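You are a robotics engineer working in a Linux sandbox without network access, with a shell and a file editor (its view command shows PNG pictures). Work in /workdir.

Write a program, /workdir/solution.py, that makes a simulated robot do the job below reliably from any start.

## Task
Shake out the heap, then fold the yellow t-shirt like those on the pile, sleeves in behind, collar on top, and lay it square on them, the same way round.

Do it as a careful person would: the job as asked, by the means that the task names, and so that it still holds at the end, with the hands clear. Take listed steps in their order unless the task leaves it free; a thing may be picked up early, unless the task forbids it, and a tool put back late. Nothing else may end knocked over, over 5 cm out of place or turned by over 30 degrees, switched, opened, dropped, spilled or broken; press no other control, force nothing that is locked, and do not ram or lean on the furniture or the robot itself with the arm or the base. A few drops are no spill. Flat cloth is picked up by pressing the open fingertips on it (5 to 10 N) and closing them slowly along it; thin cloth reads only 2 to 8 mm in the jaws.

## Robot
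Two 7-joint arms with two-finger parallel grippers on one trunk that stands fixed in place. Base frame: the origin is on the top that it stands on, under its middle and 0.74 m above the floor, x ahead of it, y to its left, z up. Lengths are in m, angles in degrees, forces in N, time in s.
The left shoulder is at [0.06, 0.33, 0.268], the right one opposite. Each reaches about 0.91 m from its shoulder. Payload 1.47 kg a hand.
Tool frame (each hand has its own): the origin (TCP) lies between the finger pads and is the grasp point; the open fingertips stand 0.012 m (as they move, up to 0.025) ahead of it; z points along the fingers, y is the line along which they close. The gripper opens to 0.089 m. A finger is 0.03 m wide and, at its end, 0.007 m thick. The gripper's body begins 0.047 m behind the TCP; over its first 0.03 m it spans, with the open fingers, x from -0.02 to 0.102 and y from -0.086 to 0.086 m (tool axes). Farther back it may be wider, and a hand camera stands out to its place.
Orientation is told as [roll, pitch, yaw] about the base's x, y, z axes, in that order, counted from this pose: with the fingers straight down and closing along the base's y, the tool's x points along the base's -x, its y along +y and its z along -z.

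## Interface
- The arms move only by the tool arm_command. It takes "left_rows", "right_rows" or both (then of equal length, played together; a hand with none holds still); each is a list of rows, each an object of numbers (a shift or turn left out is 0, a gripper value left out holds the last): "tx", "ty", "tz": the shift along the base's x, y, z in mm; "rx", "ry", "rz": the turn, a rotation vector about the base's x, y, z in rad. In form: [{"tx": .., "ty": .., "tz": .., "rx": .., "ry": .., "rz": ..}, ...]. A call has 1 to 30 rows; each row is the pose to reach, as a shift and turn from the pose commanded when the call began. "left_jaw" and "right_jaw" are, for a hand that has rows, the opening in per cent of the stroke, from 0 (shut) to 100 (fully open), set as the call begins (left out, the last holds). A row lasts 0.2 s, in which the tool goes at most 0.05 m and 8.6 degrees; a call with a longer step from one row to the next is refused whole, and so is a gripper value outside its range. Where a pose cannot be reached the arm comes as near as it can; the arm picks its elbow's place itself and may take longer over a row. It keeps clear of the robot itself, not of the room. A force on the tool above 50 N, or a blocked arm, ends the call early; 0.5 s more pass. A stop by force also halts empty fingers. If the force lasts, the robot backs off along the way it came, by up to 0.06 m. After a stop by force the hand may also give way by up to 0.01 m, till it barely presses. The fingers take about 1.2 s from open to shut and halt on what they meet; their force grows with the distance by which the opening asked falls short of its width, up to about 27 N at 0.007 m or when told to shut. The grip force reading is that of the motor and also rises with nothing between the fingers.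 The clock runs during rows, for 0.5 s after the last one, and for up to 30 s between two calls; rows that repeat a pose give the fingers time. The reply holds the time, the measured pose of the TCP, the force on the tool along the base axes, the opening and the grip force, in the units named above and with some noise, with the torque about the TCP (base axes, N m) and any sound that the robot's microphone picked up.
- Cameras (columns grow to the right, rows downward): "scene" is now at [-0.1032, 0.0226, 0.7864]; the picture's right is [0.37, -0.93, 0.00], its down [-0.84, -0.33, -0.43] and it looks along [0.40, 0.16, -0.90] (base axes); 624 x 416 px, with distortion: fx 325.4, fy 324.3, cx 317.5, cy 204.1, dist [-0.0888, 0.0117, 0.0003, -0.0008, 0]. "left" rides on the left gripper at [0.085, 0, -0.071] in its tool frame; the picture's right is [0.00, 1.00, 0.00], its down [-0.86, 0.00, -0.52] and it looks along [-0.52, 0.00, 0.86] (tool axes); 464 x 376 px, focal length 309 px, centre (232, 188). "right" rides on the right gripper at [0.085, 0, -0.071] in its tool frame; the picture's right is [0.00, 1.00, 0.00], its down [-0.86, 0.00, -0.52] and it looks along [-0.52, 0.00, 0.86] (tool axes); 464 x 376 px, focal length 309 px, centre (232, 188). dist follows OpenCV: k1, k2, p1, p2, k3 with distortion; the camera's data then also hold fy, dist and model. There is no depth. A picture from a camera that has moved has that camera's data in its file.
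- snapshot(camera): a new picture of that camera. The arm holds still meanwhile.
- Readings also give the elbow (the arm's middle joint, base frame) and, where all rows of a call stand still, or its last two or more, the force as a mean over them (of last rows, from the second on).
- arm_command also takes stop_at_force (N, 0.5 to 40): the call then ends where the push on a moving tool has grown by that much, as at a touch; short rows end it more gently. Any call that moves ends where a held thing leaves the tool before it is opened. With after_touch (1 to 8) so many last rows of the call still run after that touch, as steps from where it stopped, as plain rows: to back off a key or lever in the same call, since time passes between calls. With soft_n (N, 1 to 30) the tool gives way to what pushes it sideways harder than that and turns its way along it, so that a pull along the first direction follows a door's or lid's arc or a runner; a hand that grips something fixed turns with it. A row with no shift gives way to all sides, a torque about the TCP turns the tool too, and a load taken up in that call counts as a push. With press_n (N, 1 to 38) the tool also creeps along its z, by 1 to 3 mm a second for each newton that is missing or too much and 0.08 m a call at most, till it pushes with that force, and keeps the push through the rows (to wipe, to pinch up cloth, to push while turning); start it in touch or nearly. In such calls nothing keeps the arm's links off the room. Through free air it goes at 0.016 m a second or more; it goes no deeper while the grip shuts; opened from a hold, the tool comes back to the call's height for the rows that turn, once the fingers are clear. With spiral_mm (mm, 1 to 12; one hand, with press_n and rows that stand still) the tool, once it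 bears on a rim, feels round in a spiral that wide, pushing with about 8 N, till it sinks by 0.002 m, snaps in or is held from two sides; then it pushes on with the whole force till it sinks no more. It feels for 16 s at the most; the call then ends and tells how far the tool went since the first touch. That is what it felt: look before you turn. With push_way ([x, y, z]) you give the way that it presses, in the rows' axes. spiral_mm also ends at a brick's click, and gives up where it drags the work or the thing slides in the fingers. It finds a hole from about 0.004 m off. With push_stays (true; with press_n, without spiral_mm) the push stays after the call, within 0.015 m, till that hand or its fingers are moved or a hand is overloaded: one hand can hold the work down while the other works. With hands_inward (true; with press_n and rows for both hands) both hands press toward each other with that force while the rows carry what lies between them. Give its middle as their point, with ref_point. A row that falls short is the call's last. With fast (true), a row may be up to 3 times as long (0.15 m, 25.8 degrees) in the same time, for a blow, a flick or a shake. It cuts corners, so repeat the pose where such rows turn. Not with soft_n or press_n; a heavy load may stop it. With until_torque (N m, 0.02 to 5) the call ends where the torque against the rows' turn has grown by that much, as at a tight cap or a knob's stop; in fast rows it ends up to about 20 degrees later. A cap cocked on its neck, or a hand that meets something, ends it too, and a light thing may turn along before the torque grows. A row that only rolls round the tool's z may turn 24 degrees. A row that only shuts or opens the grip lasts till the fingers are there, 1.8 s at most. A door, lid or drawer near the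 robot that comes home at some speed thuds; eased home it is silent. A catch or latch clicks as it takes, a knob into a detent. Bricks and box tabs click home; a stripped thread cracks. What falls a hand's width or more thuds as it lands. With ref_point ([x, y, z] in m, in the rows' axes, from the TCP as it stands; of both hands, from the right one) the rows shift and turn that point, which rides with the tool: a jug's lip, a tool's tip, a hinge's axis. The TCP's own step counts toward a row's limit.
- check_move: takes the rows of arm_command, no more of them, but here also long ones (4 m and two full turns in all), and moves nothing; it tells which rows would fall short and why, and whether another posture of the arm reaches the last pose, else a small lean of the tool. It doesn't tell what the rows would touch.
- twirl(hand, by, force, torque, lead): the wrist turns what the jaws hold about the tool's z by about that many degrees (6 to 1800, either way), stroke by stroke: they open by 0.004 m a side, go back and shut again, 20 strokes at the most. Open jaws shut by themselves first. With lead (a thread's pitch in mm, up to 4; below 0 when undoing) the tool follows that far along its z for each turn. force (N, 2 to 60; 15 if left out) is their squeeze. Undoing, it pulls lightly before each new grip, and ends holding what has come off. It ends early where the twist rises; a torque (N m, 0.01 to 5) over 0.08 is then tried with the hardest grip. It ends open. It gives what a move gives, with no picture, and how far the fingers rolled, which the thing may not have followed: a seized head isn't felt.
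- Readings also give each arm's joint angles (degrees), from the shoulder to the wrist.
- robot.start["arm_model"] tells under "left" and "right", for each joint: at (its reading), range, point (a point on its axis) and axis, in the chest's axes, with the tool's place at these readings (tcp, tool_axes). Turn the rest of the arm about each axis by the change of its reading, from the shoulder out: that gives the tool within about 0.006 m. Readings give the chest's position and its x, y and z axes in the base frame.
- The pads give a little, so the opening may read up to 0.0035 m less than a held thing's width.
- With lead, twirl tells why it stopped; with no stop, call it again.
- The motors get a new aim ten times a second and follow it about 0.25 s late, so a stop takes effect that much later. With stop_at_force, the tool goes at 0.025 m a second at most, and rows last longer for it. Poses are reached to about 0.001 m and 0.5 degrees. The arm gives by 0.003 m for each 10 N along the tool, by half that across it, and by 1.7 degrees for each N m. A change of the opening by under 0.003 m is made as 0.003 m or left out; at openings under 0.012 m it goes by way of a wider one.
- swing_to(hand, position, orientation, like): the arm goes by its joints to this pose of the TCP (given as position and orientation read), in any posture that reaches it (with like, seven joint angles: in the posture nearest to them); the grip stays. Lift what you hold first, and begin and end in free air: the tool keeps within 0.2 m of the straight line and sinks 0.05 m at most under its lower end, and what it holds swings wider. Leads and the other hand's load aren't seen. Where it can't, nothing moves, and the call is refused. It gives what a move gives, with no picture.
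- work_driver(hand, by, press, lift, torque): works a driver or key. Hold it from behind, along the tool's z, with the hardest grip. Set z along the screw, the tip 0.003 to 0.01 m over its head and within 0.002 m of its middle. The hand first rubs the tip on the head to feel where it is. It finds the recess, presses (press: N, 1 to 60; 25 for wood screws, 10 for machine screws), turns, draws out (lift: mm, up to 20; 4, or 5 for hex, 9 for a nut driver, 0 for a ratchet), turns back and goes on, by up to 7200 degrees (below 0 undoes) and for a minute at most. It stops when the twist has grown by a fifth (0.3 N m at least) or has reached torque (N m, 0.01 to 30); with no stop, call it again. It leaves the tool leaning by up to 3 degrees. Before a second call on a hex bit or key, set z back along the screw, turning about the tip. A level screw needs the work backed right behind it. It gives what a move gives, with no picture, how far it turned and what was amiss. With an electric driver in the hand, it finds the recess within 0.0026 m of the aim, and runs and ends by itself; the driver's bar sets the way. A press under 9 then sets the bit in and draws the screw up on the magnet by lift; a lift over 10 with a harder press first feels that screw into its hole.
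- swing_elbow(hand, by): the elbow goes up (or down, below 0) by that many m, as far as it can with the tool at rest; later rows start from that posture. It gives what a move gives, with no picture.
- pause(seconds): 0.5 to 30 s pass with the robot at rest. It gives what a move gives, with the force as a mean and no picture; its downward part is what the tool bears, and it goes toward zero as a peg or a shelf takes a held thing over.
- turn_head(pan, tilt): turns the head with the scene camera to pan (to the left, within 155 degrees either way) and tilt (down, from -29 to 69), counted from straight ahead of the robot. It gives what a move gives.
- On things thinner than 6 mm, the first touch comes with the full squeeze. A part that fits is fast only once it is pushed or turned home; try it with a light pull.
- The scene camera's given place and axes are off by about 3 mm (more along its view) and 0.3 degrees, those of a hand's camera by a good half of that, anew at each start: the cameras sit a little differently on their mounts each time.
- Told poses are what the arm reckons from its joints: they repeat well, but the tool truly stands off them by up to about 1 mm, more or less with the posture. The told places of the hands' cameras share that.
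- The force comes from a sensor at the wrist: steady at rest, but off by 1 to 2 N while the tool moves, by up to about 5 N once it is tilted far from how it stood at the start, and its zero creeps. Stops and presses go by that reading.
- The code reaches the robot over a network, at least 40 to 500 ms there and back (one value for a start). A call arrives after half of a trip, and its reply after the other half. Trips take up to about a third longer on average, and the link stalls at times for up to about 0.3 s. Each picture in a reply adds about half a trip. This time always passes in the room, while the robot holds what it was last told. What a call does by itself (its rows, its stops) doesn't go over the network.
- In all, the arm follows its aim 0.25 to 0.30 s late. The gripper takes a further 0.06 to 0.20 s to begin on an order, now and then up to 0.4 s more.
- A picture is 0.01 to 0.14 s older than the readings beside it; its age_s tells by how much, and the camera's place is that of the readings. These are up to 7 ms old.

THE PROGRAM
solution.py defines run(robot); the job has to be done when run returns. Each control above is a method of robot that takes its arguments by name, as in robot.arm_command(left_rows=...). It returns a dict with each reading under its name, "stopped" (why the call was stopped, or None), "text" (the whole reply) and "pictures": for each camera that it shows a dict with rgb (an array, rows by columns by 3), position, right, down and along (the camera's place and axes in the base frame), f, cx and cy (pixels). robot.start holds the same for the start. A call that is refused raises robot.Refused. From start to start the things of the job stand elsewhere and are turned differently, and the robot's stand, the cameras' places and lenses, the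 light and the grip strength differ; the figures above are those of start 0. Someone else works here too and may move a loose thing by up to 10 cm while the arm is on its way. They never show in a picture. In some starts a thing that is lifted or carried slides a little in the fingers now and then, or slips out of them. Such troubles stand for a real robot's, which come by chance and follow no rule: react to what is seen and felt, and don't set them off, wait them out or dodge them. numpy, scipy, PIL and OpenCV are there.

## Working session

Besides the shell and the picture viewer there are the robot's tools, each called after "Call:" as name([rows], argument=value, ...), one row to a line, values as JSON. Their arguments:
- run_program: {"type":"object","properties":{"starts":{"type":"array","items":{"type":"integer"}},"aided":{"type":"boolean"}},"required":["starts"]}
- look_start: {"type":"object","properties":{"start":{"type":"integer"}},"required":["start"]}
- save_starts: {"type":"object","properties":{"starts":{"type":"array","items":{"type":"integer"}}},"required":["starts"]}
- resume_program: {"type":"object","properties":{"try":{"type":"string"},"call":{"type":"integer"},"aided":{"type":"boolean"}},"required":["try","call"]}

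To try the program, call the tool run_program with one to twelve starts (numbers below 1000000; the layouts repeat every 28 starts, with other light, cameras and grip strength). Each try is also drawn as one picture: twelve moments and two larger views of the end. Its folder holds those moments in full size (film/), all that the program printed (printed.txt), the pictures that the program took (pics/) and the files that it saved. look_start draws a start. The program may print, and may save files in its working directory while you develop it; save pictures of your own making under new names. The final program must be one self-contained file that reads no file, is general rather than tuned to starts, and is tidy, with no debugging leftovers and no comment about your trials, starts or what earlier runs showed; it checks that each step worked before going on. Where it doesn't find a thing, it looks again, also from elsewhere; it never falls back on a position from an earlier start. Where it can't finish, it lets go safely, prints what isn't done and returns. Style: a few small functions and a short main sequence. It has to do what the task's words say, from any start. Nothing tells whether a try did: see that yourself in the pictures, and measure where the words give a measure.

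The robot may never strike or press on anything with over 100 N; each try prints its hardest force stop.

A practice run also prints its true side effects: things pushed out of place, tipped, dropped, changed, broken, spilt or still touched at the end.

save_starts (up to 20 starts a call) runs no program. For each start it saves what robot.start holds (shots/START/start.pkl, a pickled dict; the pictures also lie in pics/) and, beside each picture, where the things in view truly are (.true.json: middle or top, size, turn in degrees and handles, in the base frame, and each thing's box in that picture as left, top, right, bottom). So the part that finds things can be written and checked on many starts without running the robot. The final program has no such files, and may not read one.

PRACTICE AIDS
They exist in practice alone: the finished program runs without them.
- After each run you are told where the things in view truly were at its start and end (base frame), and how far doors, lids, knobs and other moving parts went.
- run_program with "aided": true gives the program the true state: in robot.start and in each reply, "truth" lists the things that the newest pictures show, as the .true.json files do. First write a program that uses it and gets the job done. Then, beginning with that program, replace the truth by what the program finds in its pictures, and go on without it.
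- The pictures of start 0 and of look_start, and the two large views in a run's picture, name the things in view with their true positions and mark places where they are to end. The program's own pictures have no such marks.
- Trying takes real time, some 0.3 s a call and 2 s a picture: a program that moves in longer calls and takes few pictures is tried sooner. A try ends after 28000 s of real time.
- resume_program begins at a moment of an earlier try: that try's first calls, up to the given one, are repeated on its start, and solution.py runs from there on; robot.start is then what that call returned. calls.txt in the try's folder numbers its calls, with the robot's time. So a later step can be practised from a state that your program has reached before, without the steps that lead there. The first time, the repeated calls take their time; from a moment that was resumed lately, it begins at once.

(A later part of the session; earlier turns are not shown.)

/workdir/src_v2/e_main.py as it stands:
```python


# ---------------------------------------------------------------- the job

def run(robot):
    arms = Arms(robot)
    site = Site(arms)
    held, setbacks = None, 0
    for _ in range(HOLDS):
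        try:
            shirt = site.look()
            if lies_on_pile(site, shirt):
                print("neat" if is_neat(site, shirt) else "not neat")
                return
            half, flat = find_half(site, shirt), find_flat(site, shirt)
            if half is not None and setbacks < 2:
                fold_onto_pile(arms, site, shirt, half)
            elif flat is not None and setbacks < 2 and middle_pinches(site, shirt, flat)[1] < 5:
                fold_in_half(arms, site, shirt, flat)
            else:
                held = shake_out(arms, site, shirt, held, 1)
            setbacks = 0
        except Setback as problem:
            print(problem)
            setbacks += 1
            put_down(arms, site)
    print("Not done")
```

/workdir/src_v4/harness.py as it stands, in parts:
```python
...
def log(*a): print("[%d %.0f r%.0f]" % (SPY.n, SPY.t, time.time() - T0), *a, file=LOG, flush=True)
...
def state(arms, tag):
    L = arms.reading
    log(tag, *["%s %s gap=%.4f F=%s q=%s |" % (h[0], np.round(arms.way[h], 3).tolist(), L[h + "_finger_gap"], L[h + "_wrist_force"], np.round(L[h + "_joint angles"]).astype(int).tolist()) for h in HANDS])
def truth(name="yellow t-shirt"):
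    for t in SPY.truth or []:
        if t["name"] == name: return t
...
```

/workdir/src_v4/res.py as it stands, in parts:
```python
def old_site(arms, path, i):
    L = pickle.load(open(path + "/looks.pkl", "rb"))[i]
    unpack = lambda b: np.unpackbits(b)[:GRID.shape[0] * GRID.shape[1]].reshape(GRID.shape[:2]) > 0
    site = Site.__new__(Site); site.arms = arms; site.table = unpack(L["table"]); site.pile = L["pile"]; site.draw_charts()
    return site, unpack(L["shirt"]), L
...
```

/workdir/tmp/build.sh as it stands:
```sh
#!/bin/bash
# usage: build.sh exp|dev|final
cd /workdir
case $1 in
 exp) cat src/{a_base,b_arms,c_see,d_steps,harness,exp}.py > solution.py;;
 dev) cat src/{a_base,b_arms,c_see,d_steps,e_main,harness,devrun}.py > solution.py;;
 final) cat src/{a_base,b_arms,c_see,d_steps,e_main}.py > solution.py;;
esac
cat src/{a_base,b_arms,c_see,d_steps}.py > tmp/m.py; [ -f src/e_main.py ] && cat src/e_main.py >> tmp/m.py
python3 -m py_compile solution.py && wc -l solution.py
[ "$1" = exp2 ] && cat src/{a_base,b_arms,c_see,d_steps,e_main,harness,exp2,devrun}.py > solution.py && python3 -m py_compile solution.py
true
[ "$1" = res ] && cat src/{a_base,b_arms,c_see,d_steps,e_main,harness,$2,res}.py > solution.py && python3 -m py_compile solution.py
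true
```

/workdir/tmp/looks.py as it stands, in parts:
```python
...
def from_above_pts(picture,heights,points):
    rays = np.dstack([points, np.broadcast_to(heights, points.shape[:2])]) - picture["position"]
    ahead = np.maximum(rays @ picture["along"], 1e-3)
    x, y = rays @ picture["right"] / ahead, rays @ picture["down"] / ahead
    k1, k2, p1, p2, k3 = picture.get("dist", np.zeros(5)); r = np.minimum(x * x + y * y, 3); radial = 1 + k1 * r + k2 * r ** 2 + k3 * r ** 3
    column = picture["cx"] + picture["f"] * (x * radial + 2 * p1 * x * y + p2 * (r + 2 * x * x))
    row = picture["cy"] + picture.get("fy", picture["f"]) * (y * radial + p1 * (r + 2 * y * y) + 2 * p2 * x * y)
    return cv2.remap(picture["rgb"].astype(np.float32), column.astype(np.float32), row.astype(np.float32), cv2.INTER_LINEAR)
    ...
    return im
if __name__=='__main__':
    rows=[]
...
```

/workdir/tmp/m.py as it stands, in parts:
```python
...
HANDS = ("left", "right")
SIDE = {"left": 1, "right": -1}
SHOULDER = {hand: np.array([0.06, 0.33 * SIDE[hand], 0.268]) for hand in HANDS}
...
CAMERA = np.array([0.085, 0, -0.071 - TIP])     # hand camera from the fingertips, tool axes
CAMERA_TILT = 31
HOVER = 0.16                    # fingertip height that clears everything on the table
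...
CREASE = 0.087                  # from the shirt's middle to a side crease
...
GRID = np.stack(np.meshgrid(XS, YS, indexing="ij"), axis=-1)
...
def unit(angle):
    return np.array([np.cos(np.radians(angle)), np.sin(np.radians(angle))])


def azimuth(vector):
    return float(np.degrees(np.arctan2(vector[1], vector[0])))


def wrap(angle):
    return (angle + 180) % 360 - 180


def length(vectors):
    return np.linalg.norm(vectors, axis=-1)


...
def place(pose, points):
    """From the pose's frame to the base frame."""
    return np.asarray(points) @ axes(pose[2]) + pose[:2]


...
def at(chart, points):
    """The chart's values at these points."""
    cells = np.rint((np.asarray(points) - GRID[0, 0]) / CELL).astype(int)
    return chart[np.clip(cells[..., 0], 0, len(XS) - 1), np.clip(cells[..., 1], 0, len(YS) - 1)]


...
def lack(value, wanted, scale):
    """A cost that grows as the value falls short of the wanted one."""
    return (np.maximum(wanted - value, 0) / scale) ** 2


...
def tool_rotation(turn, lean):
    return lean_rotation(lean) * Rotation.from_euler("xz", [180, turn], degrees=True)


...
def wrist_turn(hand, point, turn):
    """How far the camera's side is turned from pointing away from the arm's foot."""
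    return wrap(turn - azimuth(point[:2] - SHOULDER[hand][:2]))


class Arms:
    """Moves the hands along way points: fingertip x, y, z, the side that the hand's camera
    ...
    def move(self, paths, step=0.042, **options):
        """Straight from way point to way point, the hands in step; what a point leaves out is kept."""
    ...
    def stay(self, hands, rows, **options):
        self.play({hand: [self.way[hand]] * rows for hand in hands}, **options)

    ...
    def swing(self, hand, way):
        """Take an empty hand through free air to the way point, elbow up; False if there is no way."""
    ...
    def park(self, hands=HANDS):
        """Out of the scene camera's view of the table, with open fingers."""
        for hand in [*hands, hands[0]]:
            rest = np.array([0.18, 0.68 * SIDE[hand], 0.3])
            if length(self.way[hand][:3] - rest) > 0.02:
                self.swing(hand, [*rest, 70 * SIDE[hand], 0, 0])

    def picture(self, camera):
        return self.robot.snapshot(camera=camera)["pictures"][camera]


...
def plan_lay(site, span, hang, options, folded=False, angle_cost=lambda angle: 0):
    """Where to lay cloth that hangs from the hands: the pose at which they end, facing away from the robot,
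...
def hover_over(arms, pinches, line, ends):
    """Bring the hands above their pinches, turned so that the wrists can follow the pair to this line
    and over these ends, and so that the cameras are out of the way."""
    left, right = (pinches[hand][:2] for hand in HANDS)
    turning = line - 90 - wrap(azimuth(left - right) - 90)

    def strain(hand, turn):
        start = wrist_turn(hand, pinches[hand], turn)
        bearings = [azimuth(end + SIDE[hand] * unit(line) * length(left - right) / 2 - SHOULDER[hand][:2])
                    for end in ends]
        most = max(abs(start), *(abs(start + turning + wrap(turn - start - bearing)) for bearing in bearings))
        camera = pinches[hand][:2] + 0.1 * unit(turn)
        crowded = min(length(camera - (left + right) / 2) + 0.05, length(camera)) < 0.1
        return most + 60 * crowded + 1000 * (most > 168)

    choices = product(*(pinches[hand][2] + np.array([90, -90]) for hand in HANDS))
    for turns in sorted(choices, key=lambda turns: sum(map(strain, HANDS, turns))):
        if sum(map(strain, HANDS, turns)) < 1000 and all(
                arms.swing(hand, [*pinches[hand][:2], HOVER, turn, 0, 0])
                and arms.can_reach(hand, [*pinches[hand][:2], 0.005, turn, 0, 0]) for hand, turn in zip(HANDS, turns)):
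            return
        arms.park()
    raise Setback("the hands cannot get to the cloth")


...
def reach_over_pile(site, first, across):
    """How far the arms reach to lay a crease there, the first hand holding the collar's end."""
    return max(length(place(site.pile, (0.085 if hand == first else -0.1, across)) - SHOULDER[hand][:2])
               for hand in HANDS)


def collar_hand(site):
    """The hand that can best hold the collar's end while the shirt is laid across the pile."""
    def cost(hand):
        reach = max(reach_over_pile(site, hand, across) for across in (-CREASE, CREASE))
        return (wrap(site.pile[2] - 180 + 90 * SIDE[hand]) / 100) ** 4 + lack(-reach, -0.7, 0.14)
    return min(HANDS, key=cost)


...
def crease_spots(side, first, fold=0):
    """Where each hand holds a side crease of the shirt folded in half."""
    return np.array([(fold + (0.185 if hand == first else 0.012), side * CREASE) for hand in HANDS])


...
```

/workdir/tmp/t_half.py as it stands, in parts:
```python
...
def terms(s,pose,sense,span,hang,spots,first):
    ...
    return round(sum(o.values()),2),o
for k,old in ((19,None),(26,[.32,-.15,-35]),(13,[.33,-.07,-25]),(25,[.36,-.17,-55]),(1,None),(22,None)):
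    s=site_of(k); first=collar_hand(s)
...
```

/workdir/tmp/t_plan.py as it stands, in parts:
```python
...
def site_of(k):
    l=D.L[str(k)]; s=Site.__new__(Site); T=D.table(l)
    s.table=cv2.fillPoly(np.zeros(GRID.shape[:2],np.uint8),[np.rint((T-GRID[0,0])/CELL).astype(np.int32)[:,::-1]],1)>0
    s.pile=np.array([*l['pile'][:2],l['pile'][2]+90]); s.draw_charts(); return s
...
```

```bash
cd /workdir && cat runs/027_start286/log.txt | grep -v "fit_out\|find_seam" | cut -c1-260; python3 tmp/packets.py '02[67]_start286'; python3 -c "
import cv2,numpy as np,glob
a=cv2.imread('tmp/a.png'); S=[cv2.imread('runs/027_start286/side%s.png'%k) for k in (0,97,85)]
S=np.hstack([s for s in S if s is not None]); w=max(a.shape[1],S.shape[1])
pad=lambda i:np.pad(i,((0,0),(0,w-i.shape[1]),(0,0)))
cv2.imwrite('tmp/a.png',np.vstack([pad(a),pad(S)]))"
```

```text
[0 0 r871] no side picture
[4 254 r888] poked l [0.702, 0.193, 0.056, -52.972, 2.54, -0.214] gap=0.0000 F=[0.9, -0.2, -0.1] q=[11, 43, 1, 80, -1, 55, -40] | r [0.181, -0.68, 0.3, -69.8, 0.059, 0.128] gap=0.0887 F=[0.5, 0.0, 0.1] q=[-69, -21, -2, 122, 0, 79, -1] |
[11 266 r910] LOOK 0 area 0.30 pile [0.571, 0.195, 127.0] {'top_z': 0.093, 'lies_open': 0.29} [('red', [0.569, 0.199], 126), ('blue', [0.573, 0.216], 124), ('bamb', [0.568, 0.206], 125)]
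[11 266 r910] no side picture
[15 275 r926] poked l [0.692, 0.186, 0.056, -52.872, 2.541, -0.209] gap=0.0000 F=[1.7, 0.4, 0.8] q=[11, 41, 2, 84, -2, 53, -39] | r [0.181, -0.68, 0.3, -69.8, 0.059, 0.128] gap=0.0887 F=[0.3, -0.1, -0.2] q=[-69, -21, -2, 122, 0, 79, -1] |
[22 289 r945] LOOK 1 area 0.29 pile [0.571, 0.195, 127.0] {'top_z': 0.094, 'lies_open': 0.29} [('red', [0.568, 0.199], 126), ('blue', [0.573, 0.215], 123), ('bamb', [0.568, 0.206], 125)]
[22 289 r945] no side picture
[ WARN:0@0.025] global loadsave.cpp:275 findDecoder imread_('runs/027_start286/side0.png'): can't open/read file: check file path/integrity
[ WARN:0@0.025] global loadsave.cpp:275 findDecoder imread_('runs/027_start286/side97.png'): can't open/read file: check file path/integrity
[ WARN:0@0.025] global loadsave.cpp:275 findDecoder imread_('runs/027_start286/side85.png'): can't open/read file: check file path/integrity
Traceback (most recent call last):
  File "<string>", line 4, in <module>
    S=np.hstack([s for s in S if s is not None]); w=max(a.shape[1],S.shape[1])
ValueError: need at least one array to concatenate
```

View /workdir/tmp/a.png

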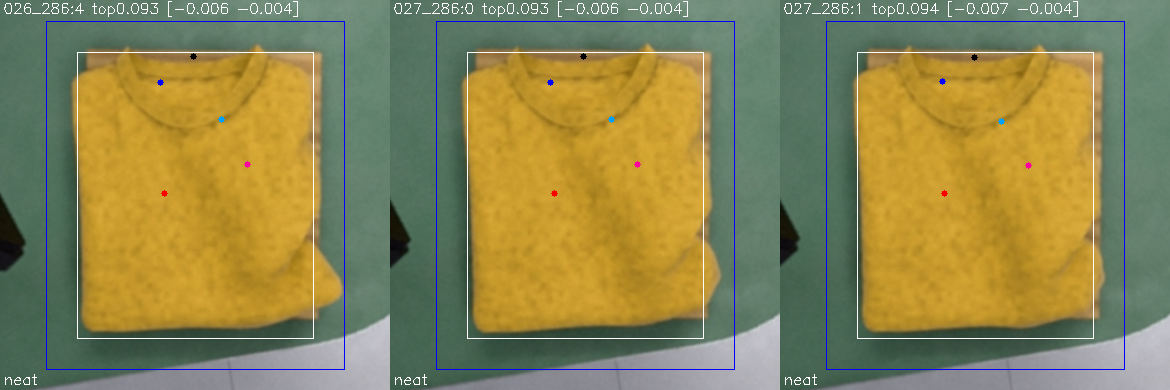

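```bash
cd /workdir && cat > src/stereo.py <<'EOF'
PAIRS = []
def stereo(arms, site, tag):
    spot = site.pile[:2]; pics = []
    hand = min(HANDS, key=lambda hand: abs(length(spot - SHOULDER[hand][:2]) - 0.45))
    turn = azimuth(spot - SHOULDER[hand][:2]); lean = unit(turn) * CAMERA_TILT
    for k, off in enumerate((-0.05, 0.0, 0.05)):
        tip = np.array([*spot + unit(turn + 90) * off - unit(turn) * 0.03, 0.36]) - tool_rotation(turn, lean).apply(CAMERA)
        if k == 0: assert arms.swing(hand, [*tip, turn, *lean])
        else: arms.move({hand: tip}, jaw=100); arms.stay([hand], 2)
        pics.append(dict(arms.picture(hand)))
    PAIRS.append((tag, site.pile, pics, truth())); pickle.dump(PAIRS, open("stereo.pkl", "wb"))
    log("STEREO", tag, truth() and truth()["top_z"])
    arms.park([hand])
EOF
cat > src/exp3.py <<'EOF'
SRC = {286: "026", 291: "026", 294: "026", 287: "026", 282: "026"}
def main(robot):
    arms = Arms(robot)
    site, mask, L = old_site(arms, "/workdir/runs/%s_start%d" % (SRC[START], START), 4)
    stereo(arms, site, "laid")
    side = 1
    spot = place(site.pile, (-0.075, -side * 0.14)); end = place(site.pile, (-0.075, -side * 0.085))
    hand = min(HANDS, key=lambda hand: at(site.hand_cost[hand], spot))
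    turn = min(site.pile[2] + np.array([0, 180]), key=lambda t: abs(wrist_turn(hand, spot, t)))
    assert arms.swing(hand, [*spot, HOVER, turn, 0, 0])
    arms.move({hand: [*spot, 0.056]}, jaw=0)
    arms.stay([hand], 2)
    arms.move({hand: [*end, 0.056]}, step=0.01)
    arms.move({hand: [[*spot, 0.056], [*spot, HOVER]]})
    arms.stay([hand], 1, jaw=100); arms.park()
    stereo(arms, site, "poked")
    spot = place(site.pile, (0.0, -side * 0.03)); 
    assert arms.swing(hand, [*spot, HOVER, turn + 90 * np.sign(-wrist_turn(hand, spot, turn)), 0, 0])
    for along in (-0.05, 0.04):
        a, b = place(site.pile, [(along, -side * 0.0), (along, -side * 0.085)])
        arms.move({hand: [[*a, 0.11], [*a, 0.068], [*b, 0.066], [*b, 0.11]]}, step=0.015, jaw=45)
    arms.move({hand: [*b, HOVER]}, jaw=100); arms.park()
    stereo(arms, site, "stroked")
EOF
cat src/stereo.py src/exp3.py > src/exp3s.py; bash tmp/build.sh res exp3s
cat > tmp/st.py <<'EOF'
"""st.py RUNDIR...: height maps of packets from stereo.pkl"""
import sys; sys.path.insert(0,'/workdir/tmp')
from looks import *
px=0.001; N=280; a=(np.arange(N)-N/2)*px
def hmap(pose,pics):
    pts=place(pose,np.stack(np.meshgrid(-a,-a,indexing='ij'),-1)); H=np.arange(0.035,0.12,0.001); C=[]
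    G=lambda i,s:cv2.GaussianBlur(i,(0,0),s)
    for h in H:
        V=[np.log(from_above_pts(p,h,pts)[...,:2].sum(-1)+10) for p in pics]; V=[G(v,0.8)-G(v,4) for v in V]; V=[v/np.sqrt(G(v*v,4)+1e-6) for v in V]
        C.append(G(sum(V[i]*V[j] for i in range(len(V)) for j in range(i)),4))
    h=H[np.argmax(C,0)].astype(np.float32); h=cv2.medianBlur(h,5)
    return h,from_above_pts(pics[len(pics)//2],G(h,2),pts)
if __name__=='__main__':
  ims=[]
  for d in sys.argv[1:]:
    for tag,pose,pics,t in pickle.load(open(d+'/stereo.pkl','rb')):
        h,v=hmap(pose,pics); m=(v[...,2]<0.5*v[...,0])&(v[...,1]>0.6*v[...,0])&(v[...,0]>v[...,1]); m=cv2.erode(m.astype(np.uint8),np.ones((7,7)))>0
        c=cv2.applyColorMap(((h-0.05)/0.055*255).clip(0,255).astype(np.uint8),cv2.COLORMAP_JET); c[~m]=0
        v=np.ascontiguousarray((v*200/np.percentile(v[100:180,100:180,0],60)).clip(0,255).astype(np.uint8)[...,::-1])
        for i in (v,c): cv2.rectangle(i,(int(N/2-94.5),int(N/2-114.5)),(int(N/2+94.5),int(N/2+114.5)),(255,255,255),1)
        cv2.putText(v,d[-3:]+' '+tag+(' %.3f'%t['top_z'] if t else ''),(3,13),0,0.48,(255,255,255),1)
        cv2.putText(c,str(np.round(np.percentile(h[m],(10,50,90))*1000-50)),(3,13),0,0.48,(255,255,255),1)
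        ims.append(np.vstack([v,c]))
  W=min(7,len(ims)); ims+=[ims[0]*0]*(-len(ims)%W)
  cv2.imwrite('/workdir/tmp/a.png',np.vstack([np.hstack(ims[i:i+W]) for i in range(0,len(ims),W)]))
EOF
```

```text
1049 solution.py
```

Call:
resume_program(try="026_start286", call=108, aided=true)

```text
start 286: the program ran to its end; ended at 325 s after 39 calls; force stops 0; side effects: none; picture: runs/028_start286/film.png
truly, at the start (base frame, m): yellow t-shirt middle [0.331, 0.049, 0.028], its own corners (two of the hem, then the upper outer ends) [[0.357, -0.011, 0.002], [0.407, 0.066, 0.002], [0.408, 0.107, 0.001], [0.296, -0.037, 0.001]], the middle of its top edge [0.284, 0.139, 0.002], 20% lying open; folded red t-shirt middle [0.569, 0.199, 0.039], turned 36.0 degrees; folded blue t-shirt middle [0.573, 0.216, 0.018], turned 34.0 degrees; bamboo board middle [0.568, 0.206, 0.004], turned 35.0 degrees
truly, at the end (base frame, m): yellow t-shirt middle [0.616, 0.23, 0.056], its own corners (two of the hem, then the upper outer ends) [[0.525, 0.285, 0.051], [0.566, 0.272, 0.051], [0.552, 0.194, 0.051], [0.621, 0.274, 0.061]], the middle of its top edge [0.566, 0.339, 0.054], 24% lying open
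```

```bash
cd /workdir && tail -4 runs/028_start286/log.txt | cut -c1-200; python3 tmp/st.py runs/028_start286
```

```text
[8 256 r12] STEREO laid 0.093
[24 288 r57] STEREO poked 0.094
[38 321 r111] STEREO stroked 0.096
```

View /workdir/tmp/a.png

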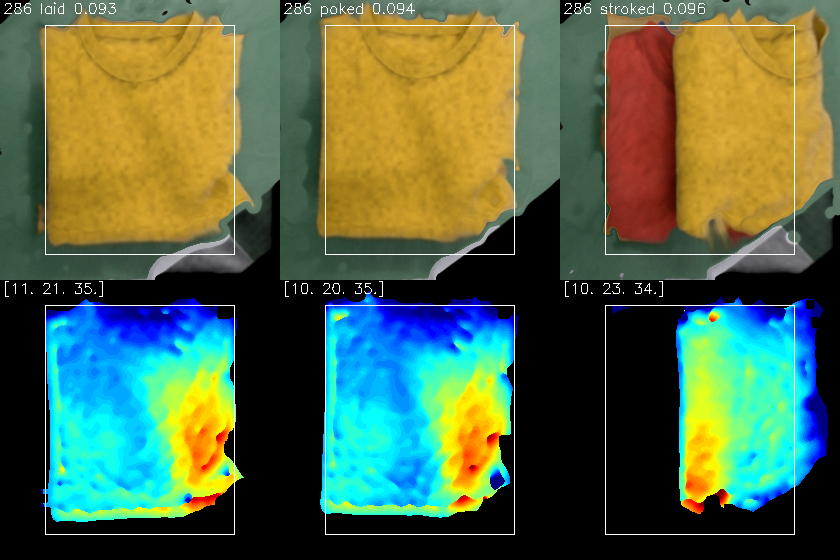

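```bash
cd /workdir && cat > src/exp3.py <<'EOF'
SRC = {286: "026", 291: "026", 294: "026", 287: "026", 282: "026"}
def main(robot):
    arms = Arms(robot)
    site, mask, L = old_site(arms, "/workdir/runs/%s_start%d" % (SRC[START], START), 4)
    side = 1
    spot = place(site.pile, (0, -side * 0.08))
    hand = min(HANDS, key=lambda hand: at(site.hand_cost[hand], spot))
    turn = min(site.pile[2] + np.array([90, -90]), key=lambda t: abs(wrist_turn(hand, spot, t)))
    for tag, across, alongs in (("pat.07", 0.07, (-0.02, -0.05)), ("pat.085", 0.085, (0.03, -0.01, -0.04, -0.06))):
        assert arms.swing(hand, [*spot, HOVER, turn, 0, 0])
        for along in alongs:
            a = place(site.pile, (along, -side * across))
            arms.move({hand: [[*a, 0.11], [*a, 0.065]]}, jaw=60)
            arms.stay([hand], 7, press_n=8)
            state(arms, "pat")
            arms.move({hand: [*a, 0.11]})
        arms.move({hand: [*a, HOVER]}, jaw=100); arms.park()
        stereo(arms, site, tag)
EOF
cat src/stereo.py src/exp3.py > src/exp3s.py; bash tmp/build.sh res exp3s
```

```text
1057 solution.py
```

Call:
resume_program(try="026_start286", call=108, aided=true)

```text
start 286: the program ran to its end; ended at 323 s after 42 calls; force stops 0; side effects: none; picture: runs/029_start286/film.png
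truly, at the start (base frame, m): yellow t-shirt middle [0.331, 0.049, 0.028], its own corners (two of the hem, then the upper outer ends) [[0.357, -0.011, 0.002], [0.407, 0.066, 0.002], [0.408, 0.107, 0.001], [0.296, -0.037, 0.001]], the middle of its top edge [0.284, 0.139, 0.002], 20% lying open; folded red t-shirt middle [0.569, 0.199, 0.039], turned 36.0 degrees; folded blue t-shirt middle [0.573, 0.216, 0.018], turned 34.0 degrees; bamboo board middle [0.568, 0.206, 0.004], turned 35.0 degrees
truly, at the end (base frame, m): yellow t-shirt middle [0.577, 0.197, 0.061], its own corners (two of the hem, then the upper outer ends) [[0.494, 0.256, 0.051], [0.55, 0.259, 0.051], [0.548, 0.186, 0.051], [0.588, 0.243, 0.066]], the middle of its top edge [0.505, 0.289, 0.051], 29% lying open
```

```bash
cd /workdir && grep "pat" runs/029_start286/log.txt | cut -c1-110; python3 tmp/st.py runs/029_start286
```

```text
[3 254 r25] pat l [0.639, 0.22, 0.058, 36.9, 0.22, 0.04] gap=0.0539 F=[0.1, 0.4, 6.1] q=[11, 32, 0, 98, 0, 50,
[6 260 r51] pat l [0.657, 0.197, 0.058, 36.9, 0.02, 0.14] gap=0.0539 F=[-0.2, -0.1, 6.6] q=[12, 36, 0, 91, 0, 
[17 275 r72] STEREO pat.07 0.082
[21 287 r99] pat l [0.622, 0.268, 0.054, 37.1, 0.16, 0.121] gap=0.0539 F=[-0.6, 0.1, 7.0] q=[7, 28, 0, 104, 0,
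[24 293 r127] pat l [0.646, 0.237, 0.056, 36.999, 0.34, -0.119] gap=0.0545 F=[-0.5, -0.7, 7.1] q=[9, 33, 0, 97
[27 298 r153] pat l [0.663, 0.214, 0.055, 37.1, -0.019, -0.14] gap=0.0545 F=[-0.9, -0.1, 7.0] q=[11, 37, 0, 90
[30 304 r179] pat l [0.676, 0.198, 0.056, 37.1, -0.14, 0.019] gap=0.0545 F=[-0.9, 0.0, 7.2] q=[12, 40, 0, 85, 
[41 319 r201] STEREO pat.085 0.081
```

View /workdir/tmp/a.png

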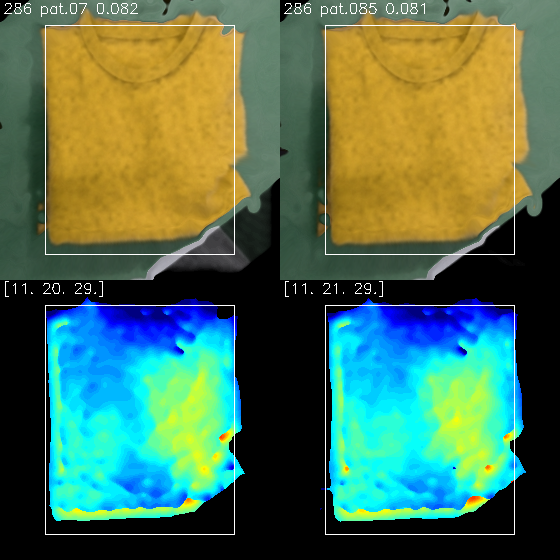

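```bash
cd /workdir && cat > tmp/t_clear.py <<'EOF'
import sys,glob,re,ast; sys.path.insert(0,'/workdir/tmp')
from m import *
def clearance(P):
    out=[]
    for h,o in zip(HANDS,HANDS[::-1]):
        a,b=SHOULDER[o][:2],P[o]; t=np.clip((P[h]-a)@(b-a)/((b-a)@(b-a)),0,1); out.append(length(a+t*(b-a)-P[h]))
    return min(out)
R=[]
for f in sorted(glob.glob('/workdir/runs/02[1-6]_*/log.txt')+glob.glob('/workdir/runs/01[6-9]_*/log.txt')):
    for T in open(f).read().split(' TAKE ')[1:]:
        try: d=ast.literal_eval(T[:T.index('}')+1])
        except Exception: continue
        T=T.split(' LOOK ')[0].split(' closed ')[0]
        P={h:np.array(d[h][:2]) for h in HANDS}
        R.append((clearance(P),f[14:26],T.count('REFUSED'),'cannot get' in T,np.round(P['left'],2),np.round(P['right'],2),round(length(P['left']-P['right']),3),round(azimuth(P['left']-P['right'])),round(length(P['left']-SHOULDER['right'][:2]),2),round(length(P['right']-SHOULDER['left'][:2]),2)))
R.sort(key=lambda r:r[0]); print(len(R))
for i,r in enumerate(R):
    if i<22 or r[2] or r[3]: print('%.3f'%r[0],*r[1:])
EOF
python3 tmp/t_clear.py; cat tmp/t_plan.py | head -20
```

```text
355
0.093 025_start261 0 False [ 0.28 -0.26] [ 0.55 -0.39] 0.293 155 0.23 0.87
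0.096 025_start261 0 False [ 0.29 -0.22] [ 0.57 -0.31] 0.294 163 0.26 0.82
0.098 025_start272 0 False [ 0.33 -0.27] [ 0.55 -0.39] 0.251 150 0.28 0.87
0.102 024_start224 0 False [0.63 0.24] [0.24 0.2 ] 0.392 6 0.8 0.22
0.116 026_start288 0 False [0.33 0.01] [ 0.52 -0.  ] 0.185 177 0.43 0.56
0.117 026_start287 0 False [ 0.26 -0.19] [ 0.4  -0.29] 0.173 144 0.24 0.71
0.117 025_start260 0 False [0.33 0.01] [ 0.52 -0.  ] 0.185 177 0.43 0.56
0.120 025_start252 0 False [0.41 0.42] [0.2  0.24] 0.278 40 0.83 0.16
0.120 022_start176 0 False [0.33 0.01] [0.52 0.  ] 0.188 176 0.44 0.56
0.125 025_start272 0 False [ 0.39 -0.04] [ 0.57 -0.09] 0.195 165 0.44 0.67
0.133 025_start255 0 False [ 0.3  -0.14] [ 0.54 -0.23] 0.248 160 0.31 0.73
0.133 024_start224 0 False [0.48 0.39] [0.23 0.22] 0.303 35 0.84 0.2
0.140 021_start13/ 0 False [ 0.16 -0.1 ] [ 0.32 -0.17] 0.173 158 0.25 0.56
0.144 026_start291 0 False [ 0.2  -0.11] [ 0.35 -0.2 ] 0.173 147 0.26 0.61
0.145 026_start293 0 False [ 0.16 -0.11] [ 0.31 -0.19] 0.173 152 0.24 0.58
0.146 026_start281 2 True [ 0.18 -0.15] [ 0.31 -0.27] 0.173 137 0.22 0.64
0.147 025_start265 0 False [ 0.17 -0.1 ] [ 0.32 -0.19] 0.173 151 0.25 0.58
0.147 024_start235 0 False [ 0.21 -0.1 ] [ 0.35 -0.2 ] 0.173 145 0.27 0.61
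0.148 024_start237 0 False [ 0.16 -0.1 ] [ 0.31 -0.19] 0.173 151 0.25 0.58
0.149 024_start224 0 False [0.3  0.09] [0.13 0.05] 0.178 12 0.48 0.29
0.149 024_start248 0 False [ 0.22 -0.11] [ 0.35 -0.22] 0.174 142 0.27 0.62
0.149 026_start281 2 True [ 0.17 -0.14] [ 0.29 -0.26] 0.173 137 0.21 0.64
0.150 026_start281 2 True [ 0.17 -0.14] [ 0.29 -0.26] 0.173 136 0.22 0.64
0.153 019_start0/l 2 True [0.3  0.08] [ 0.18 -0.01] 0.153 40 0.48 0.36
0.165 021_start19/ 1 True [ 0.44 -0.08] [ 0.28 -0.15] 0.172 26 0.46 0.53
0.165 025_start265 0 True [0.25 0.09] [0.08 0.04] 0.177 17 0.46 0.29
0.170 025_start255 0 True [0.31 0.1 ] [ 0.44 -0.01] 0.173 140 0.5 0.52
0.171 025_start260 2 True [0.37 0.04] [ 0.5  -0.08] 0.177 135 0.49 0.6
0.172 025_start252 1 False [0.26 0.02] [ 0.18 -0.13] 0.172 62 0.4 0.48
0.173 025_start262 0 True [0.25 0.08] [0.09 0.01] 0.178 26 0.46 0.32
0.174 025_start266 1 False [0.32 0.  ] [ 0.19 -0.11] 0.174 41 0.42 0.46
0.196 022_start168 1 False [0.27 0.15] [ 0.38 -0.01] 0.196 123 0.52 0.47
0.299 025_start253 0 True [0.14 0.55] [0.43 0.47] 0.302 163 0.89 0.4
0.299 025_start253 0 True [0.14 0.55] [0.43 0.47] 0.302 163 0.89 0.4
import sys,json,time; sys.path.insert(0,'/workdir/tmp')
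from m import *
import m, draw_lay as D
def site_of(k):
    l=D.L[str(k)]; s=Site.__new__(Site); T=D.table(l)
    s.table=cv2.fillPoly(np.zeros(GRID.shape[:2],np.uint8),[np.rint((T-GRID[0,0])/CELL).astype(np.int32)[:,::-1]],1)>0
    s.pile=np.array([*l['pile'][:2],l['pile'][2]+90]); s.draw_charts(); return s
if __name__=='__main__':
  for which in (0,1,2):
    ims=[]
    for k in (0,1,2,4,6,10,11,13,15,19,22,24,25,26):
        s=site_of(k); im=D.base(k); first=collar_hand(s)
        nc=lambda a:0; care=False
        if which==0: span,hang,opts=0.41,0.26,[(e,[lattice([0.235],[0.11,0.19])*(-e,q) for q in (1,-1)]) for e in (1,-1)]
        if which==1: span,hang,opts=0.29,0.40,[(1,[(-0.165,0.125),(-0.165,-0.125)])]
        if which==2: span,hang,care,opts,nc=0.29,0.215,True,[(1,-(crease_spots(e,first)-(0.03,0))) for e in crease_sides(s)],lambda angle:(wrap(angle+90+90*SIDE[first]-90)/85)**6
        pose,sense=plan_lay(s,span,hang,opts,care,nc)
        opts=[(o[0],[np.reshape(q,(-1,2))[-1] for q in o[1]]) for o in opts]; nxt=min([o[1] for o in opts if o[0]==sense],key=lambda o:sum(at(s.pinch_cost[h],place(pose,q)) for h,q in zip(HANDS,o))); nx=lambda e:dict(zip(HANDS,nxt))
        cv2.polylines(im,[D.px(place(pose,[(0,.16),(0,-.16),(-sense*hang,-.16),(-sense*hang,.16)]))],True,(0,220,250),2)
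        for h in HANDS:
```

```bash
cd /workdir && for r in 025_start255 025_start260 025_start265 025_start262; do echo == $r; grep -B8 "cannot get" runs/$r/log.txt | grep -v "fit_out\|find_seam\|find_flat" | cut -c1-300; done
```

```text
== 025_start255
[243 523 r1974] find_half -> [0.245, 0.039, -40.0]
[246 527 r1979] TAKE {'left': [0.311, 0.097, 50.0], 'right': [0.444, -0.014, 50.0]} 19.5
[246 527 r1979] SETBACK ('the hands cannot get to the cloth',) ['run:933', 'fold:911', 'fold_onto_pile:866', 'take:1009', 'take:563', 'hover_over:541']
== 025_start260
[11 23 r28] LOOK 0 area 0.21 pile [0.252, 0.147, 228.0] {'top_z': 0.073, 'lies_open': 0.2} [('red', [0.248, 0.143], 227), ('blue', [0.235, 0.14], 224), ('bamb', [0.241, 0.14], 225)]
[11 23 r31] choose_corners -> [{'left': [0.33, 0.009, 0.5], 'right': [0.515, -0.002, 0.5]}, False]
[11 23 r31] WRONG 5
[11 23 r31] TAKE {'left': [0.371, 0.043, 135.132], 'right': [0.497, -0.082, 135.132]} 90
[14 29 r38] REFUSED swing_to {'hand': 'right', 'position': [0.497, -0.082, 0.184], 'orientation': [0.0, 0.0, -134.868], 'like': [29.572, 0.0, 0.0, 100.0, 0.0, 80.0, -15.56]} it found no way there; nothing moved
[18 36 r46] REFUSED swing_to {'hand': 'right', 'position': [0.497, -0.082, 0.184], 'orientation': [0.0, 0.0, -134.868], 'like': [29.572, 0.0, 0.0, 100.0, 0.0, 80.0, -15.56]} it found no way there; nothing moved
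[19 40 r50] SETBACK ('the hands cannot get to the cloth',) ['run:933', 'fold:915', 'shake_out:748', 'take:1009', 'take:563', 'hover_over:541']
== 025_start265
[11 22 r30] LOOK 0 area 0.21 pile [0.48, 0.177, 137.0] {'top_z': 0.073, 'lies_open': 0.21} [('red', [0.477, 0.183], 136), ('blue', [0.475, 0.196], 134), ('bamb', [0.475, 0.19], 135)]
[11 22 r32] choose_corners -> [{'left': [0.247, 0.136, 0.5], 'right': [0.145, -0.021, 0.5]}, False]
[11 22 r33] WRONG 3
[11 22 r33] TAKE {'left': [0.253, 0.088, 16.629], 'right': [0.083, 0.037, 16.629]} 90
[15 32 r43]   TEXT check_move ["right hand would fall short: row 1 (row 1: the arm would meet the robot's body; short by 0.068 m and 0.0 degrees; no clear posture reaches the last pose from here)"]
[21 46 r59]   TEXT check_move ["right hand would fall short: row 1 (row 1: the arm would meet the robot's body; short by 0.069 m and 0.0 degrees; no clear posture reaches the last pose from here)"]
[23 53 r67] SETBACK ('the hands cannot get to the cloth',) ['run:933', 'fold:915', 'shake_out:748', 'take:1009', 'take:563', 'hover_over:541']
== 025_start262
[11 22 r27] LOOK 0 area 0.21 pile [0.491, 0.257, 144.0] {'top_z': 0.073, 'lies_open': 0.2} [('red', [0.487, 0.258], 144), ('blue', [0.478, 0.268], 141), ('bamb', [0.484, 0.265], 142)]
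[11 22 r29] choose_corners -> [{'left': [0.239, 0.131, 0.5], 'right': [0.161, -0.039, 0.5]}, False]
[11 22 r30] WRONG 4
[11 22 r30] TAKE {'left': [0.252, 0.085, 25.854], 'right': [0.092, 0.008, 25.854]} 90
[15 31 r41]   TEXT check_move ["right hand would fall short: row 1 (row 1: the arm would meet the robot's body; short by 0.034 m and 0.0 degrees; no clear posture reaches the last pose from here)"]
[21 44 r56]   TEXT check_move ["right hand would fall short: row 1 (row 1: the arm would meet the robot's body; short by 0.034 m and 0.0 degrees; no clear posture reaches the last pose from here)"]
[23 51 r64] SETBACK ('the hands cannot get to the cloth',) ['run:933', 'fold:915', 'shake_out:748', 'take:1009', 'take:563', 'hover_over:541']
```

```bash
cd /workdir && cat > tmp/t_half2.py <<'EOF'
import sys; sys.path.insert(0,'/workdir/tmp')
from t_plan import *
from t_half import terms
EOF
sed -i 's/^for k,old in/if __name__=="__main__":\n for k,old in/; ' tmp/t_half.py && python3 - <<'EOF'
s=open('/workdir/tmp/t_half.py').read(); s=s[:s.index('if __name__')].replace('150*','400*'); open('/workdir/tmp/t_half.py','w').write(s)
EOF
cat >> tmp/t_half2.py <<'EOF'
for k in range(28):
    s=site_of(k); first=collar_hand(s)
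    if len(sys.argv)>1:
        for h,o in zip(HANDS,HANDS[::-1]):
            d=length(GRID-SHOULDER[o][:2]); s.pinch_cost[h]=s.pinch_cost[h]+lack(d,0.255,0.02)
    out='%2d %s %s'%(k,first[0],np.round(s.pile,2).tolist())
    for e in (1,-1):
        o=(1,-(crease_spots(e,first)-(0.03,0)))
        pose,sense=plan_lay(s,.29,.215,[o],True,lambda angle:(wrap(angle+90+90*SIDE[first]-90)/85)**6)
        P=place(pose,o[1]); c,t=terms(s,pose,1,.29,.215,o[1],first)
        out+=' | side %+d reach %.2f %s c%.1f oth %.2f'%(e,reach_over_pile(s,first,e*CREASE),np.round(pose,2).tolist(),c,min(length(P[0]-SHOULDER['right'][:2]),length(P[1]-SHOULDER['left'][:2])))
    print(out)
EOF
python3 tmp/t_half2.py 1
```

```text
 0 l [0.45, 0.18, 139.0] | side +1 reach 0.56 [0.32, -0.12, -40.0] c1.0 oth 0.26 | side -1 reach 0.73 [0.33, -0.12, -35.0] c0.4 oth 0.42
 1 l [0.5, 0.1, 134.0] | side +1 reach 0.53 [0.44, 0.31, -70.0] c1.5 oth 0.31 | side -1 reach 0.70 [0.34, -0.18, -45.0] c0.8 oth 0.40
 2 l [0.51, 0.25, 119.0] | side +1 reach 0.62 [0.35, -0.04, -20.0] c0.4 oth 0.29 | side -1 reach 0.78 [0.37, -0.1, -30.0] c0.1 oth 0.44
 3 r [0.46, 0.33, 199.0] | side +1 reach 0.65 [0.42, 0.03, 45.0] c0.1 oth 0.53 | side -1 reach 0.77 [0.39, -0.06, 45.0] c0.1 oth 0.44
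 4 l [0.48, 0.18, 115.0] | side +1 reach 0.54 [0.35, -0.15, -45.0] c0.5 oth 0.26 | side -1 reach 0.71 [0.36, -0.16, -40.0] c0.2 oth 0.41
 5 r [0.48, 0.33, 207.0] | side +1 reach 0.67 [0.42, 0.03, 45.0] c0.1 oth 0.53 | side -1 reach 0.76 [0.39, -0.06, 45.0] c0.1 oth 0.44
 6 l [0.57, 0.2, 126.0] | side +1 reach 0.64 [0.4, -0.1, -40.0] c0.1 oth 0.31 | side -1 reach 0.81 [0.4, -0.11, -40.0] c0.1 oth 0.48
 7 l [0.53, 0.11, 145.0] | side +1 reach 0.59 [0.35, -0.15, -45.0] c0.4 oth 0.26 | side -1 reach 0.76 [0.37, -0.16, -40.0] c0.1 oth 0.42
 8 r [0.25, 0.14, 227.0] | side +1 reach 0.40 [0.46, -0.08, 45.0] c0.4 oth 0.52 | side -1 reach 0.47 [0.47, -0.11, 45.0] c0.1 oth 0.47
 9 l [0.52, 0.24, 164.0] | side +1 reach 0.70 [0.39, -0.13, -40.0] c0.1 oth 0.28 | side -1 reach 0.85 [0.38, -0.14, -40.0] c0.1 oth 0.44
10 l [0.49, 0.26, 144.0] | side +1 reach 0.65 [0.36, -0.04, -25.0] c0.5 oth 0.30 | side -1 reach 0.82 [0.39, -0.07, -30.0] c0.1 oth 0.48
11 l [0.53, 0.17, 133.0] | side +1 reach 0.60 [0.38, -0.13, -45.0] c0.1 oth 0.29 | side -1 reach 0.77 [0.38, -0.14, -40.0] c0.1 oth 0.44
12 l [0.52, 0.14, 133.0] | side +1 reach 0.58 [0.38, -0.17, -50.0] c0.1 oth 0.27 | side -1 reach 0.75 [0.38, -0.17, -45.0] c0.1 oth 0.43
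13 l [0.48, 0.18, 136.0] | side +1 reach 0.57 [0.33, -0.1, -35.0] c0.7 oth 0.26 | side -1 reach 0.75 [0.34, -0.12, -35.0] c0.2 oth 0.42
14 l [0.6, 0.17, 136.0] | side +1 reach 0.66 [0.41, -0.1, -40.0] c0.1 oth 0.32 | side -1 reach 0.83 [0.41, -0.1, -40.0] c0.1 oth 0.49
15 l [0.57, 0.2, 143.0] | side +1 reach 0.67 [0.41, -0.08, -40.0] c0.1 oth 0.33 | side -1 reach 0.84 [0.41, -0.1, -40.0] c0.1 oth 0.49
16 r [0.51, 0.46, 183.0] | side +1 reach 0.79 [0.42, 0.03, 45.0] c0.1 oth 0.53 | side -1 reach 0.95 [0.39, -0.06, 45.0] c0.1 oth 0.44
17 r [0.62, 0.2, 166.0] | side +1 reach 0.67 [0.42, 0.04, 45.0] c0.1 oth 0.54 | side -1 reach 0.81 [0.42, 0.03, 45.0] c0.1 oth 0.40
18 l [0.57, 0.23, 117.0] | side +1 reach 0.65 [0.42, -0.09, -45.0] c0.1 oth 0.34 | side -1 reach 0.82 [0.41, -0.1, -40.0] c0.1 oth 0.49
19 l [0.36, 0.14, 127.0] | side +1 reach 0.45 [0.34, -0.16, -70.0] c5.0 oth 0.32 | side -1 reach 0.62 [0.31, -0.17, -35.0] c4.2 oth 0.36
20 r [0.52, 0.26, 174.0] | side +1 reach 0.63 [0.42, 0.03, 45.0] c0.1 oth 0.53 | side -1 reach 0.79 [0.39, -0.06, 45.0] c0.1 oth 0.44
21 l [0.56, 0.17, 123.0] | side +1 reach 0.61 [0.39, -0.13, -40.0] c0.1 oth 0.28 | side -1 reach 0.78 [0.38, -0.14, -40.0] c0.1 oth 0.44
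22 l [0.46, 0.12, 113.0] | side +1 reach 0.48 [0.43, 0.34, -70.0] c2.1 oth 0.30 | side -1 reach 0.65 [0.33, -0.18, -45.0] c2.0 oth 0.39
23 r [0.52, 0.28, 171.0] | side +1 reach 0.64 [0.42, 0.03, 45.0] c0.1 oth 0.53 | side -1 reach 0.80 [0.39, -0.06, 45.0] c0.1 oth 0.44
24 l [0.45, 0.21, 135.0] | side +1 reach 0.58 [0.37, -0.13, -40.0] c0.1 oth 0.27 | side -1 reach 0.75 [0.38, -0.14, -40.0] c0.1 oth 0.44
25 l [0.44, 0.17, 161.0] | side +1 reach 0.59 [0.36, -0.2, -65.0] c1.0 oth 0.28 | side -1 reach 0.74 [0.37, -0.15, -30.0] c0.6 oth 0.40
26 l [0.36, 0.15, 141.0] | side +1 reach 0.47 [0.56, 0.36, -45.0] c4.0 oth 0.45 | side -1 reach 0.64 [0.31, -0.17, -35.0] c4.0 oth 0.36
27 l [0.47, 0.26, 156.0] | side +1 reach 0.66 [0.39, -0.13, -40.0] c0.1 oth 0.28 | side -1 reach 0.83 [0.38, -0.14, -40.0] c0.1 oth 0.44
```

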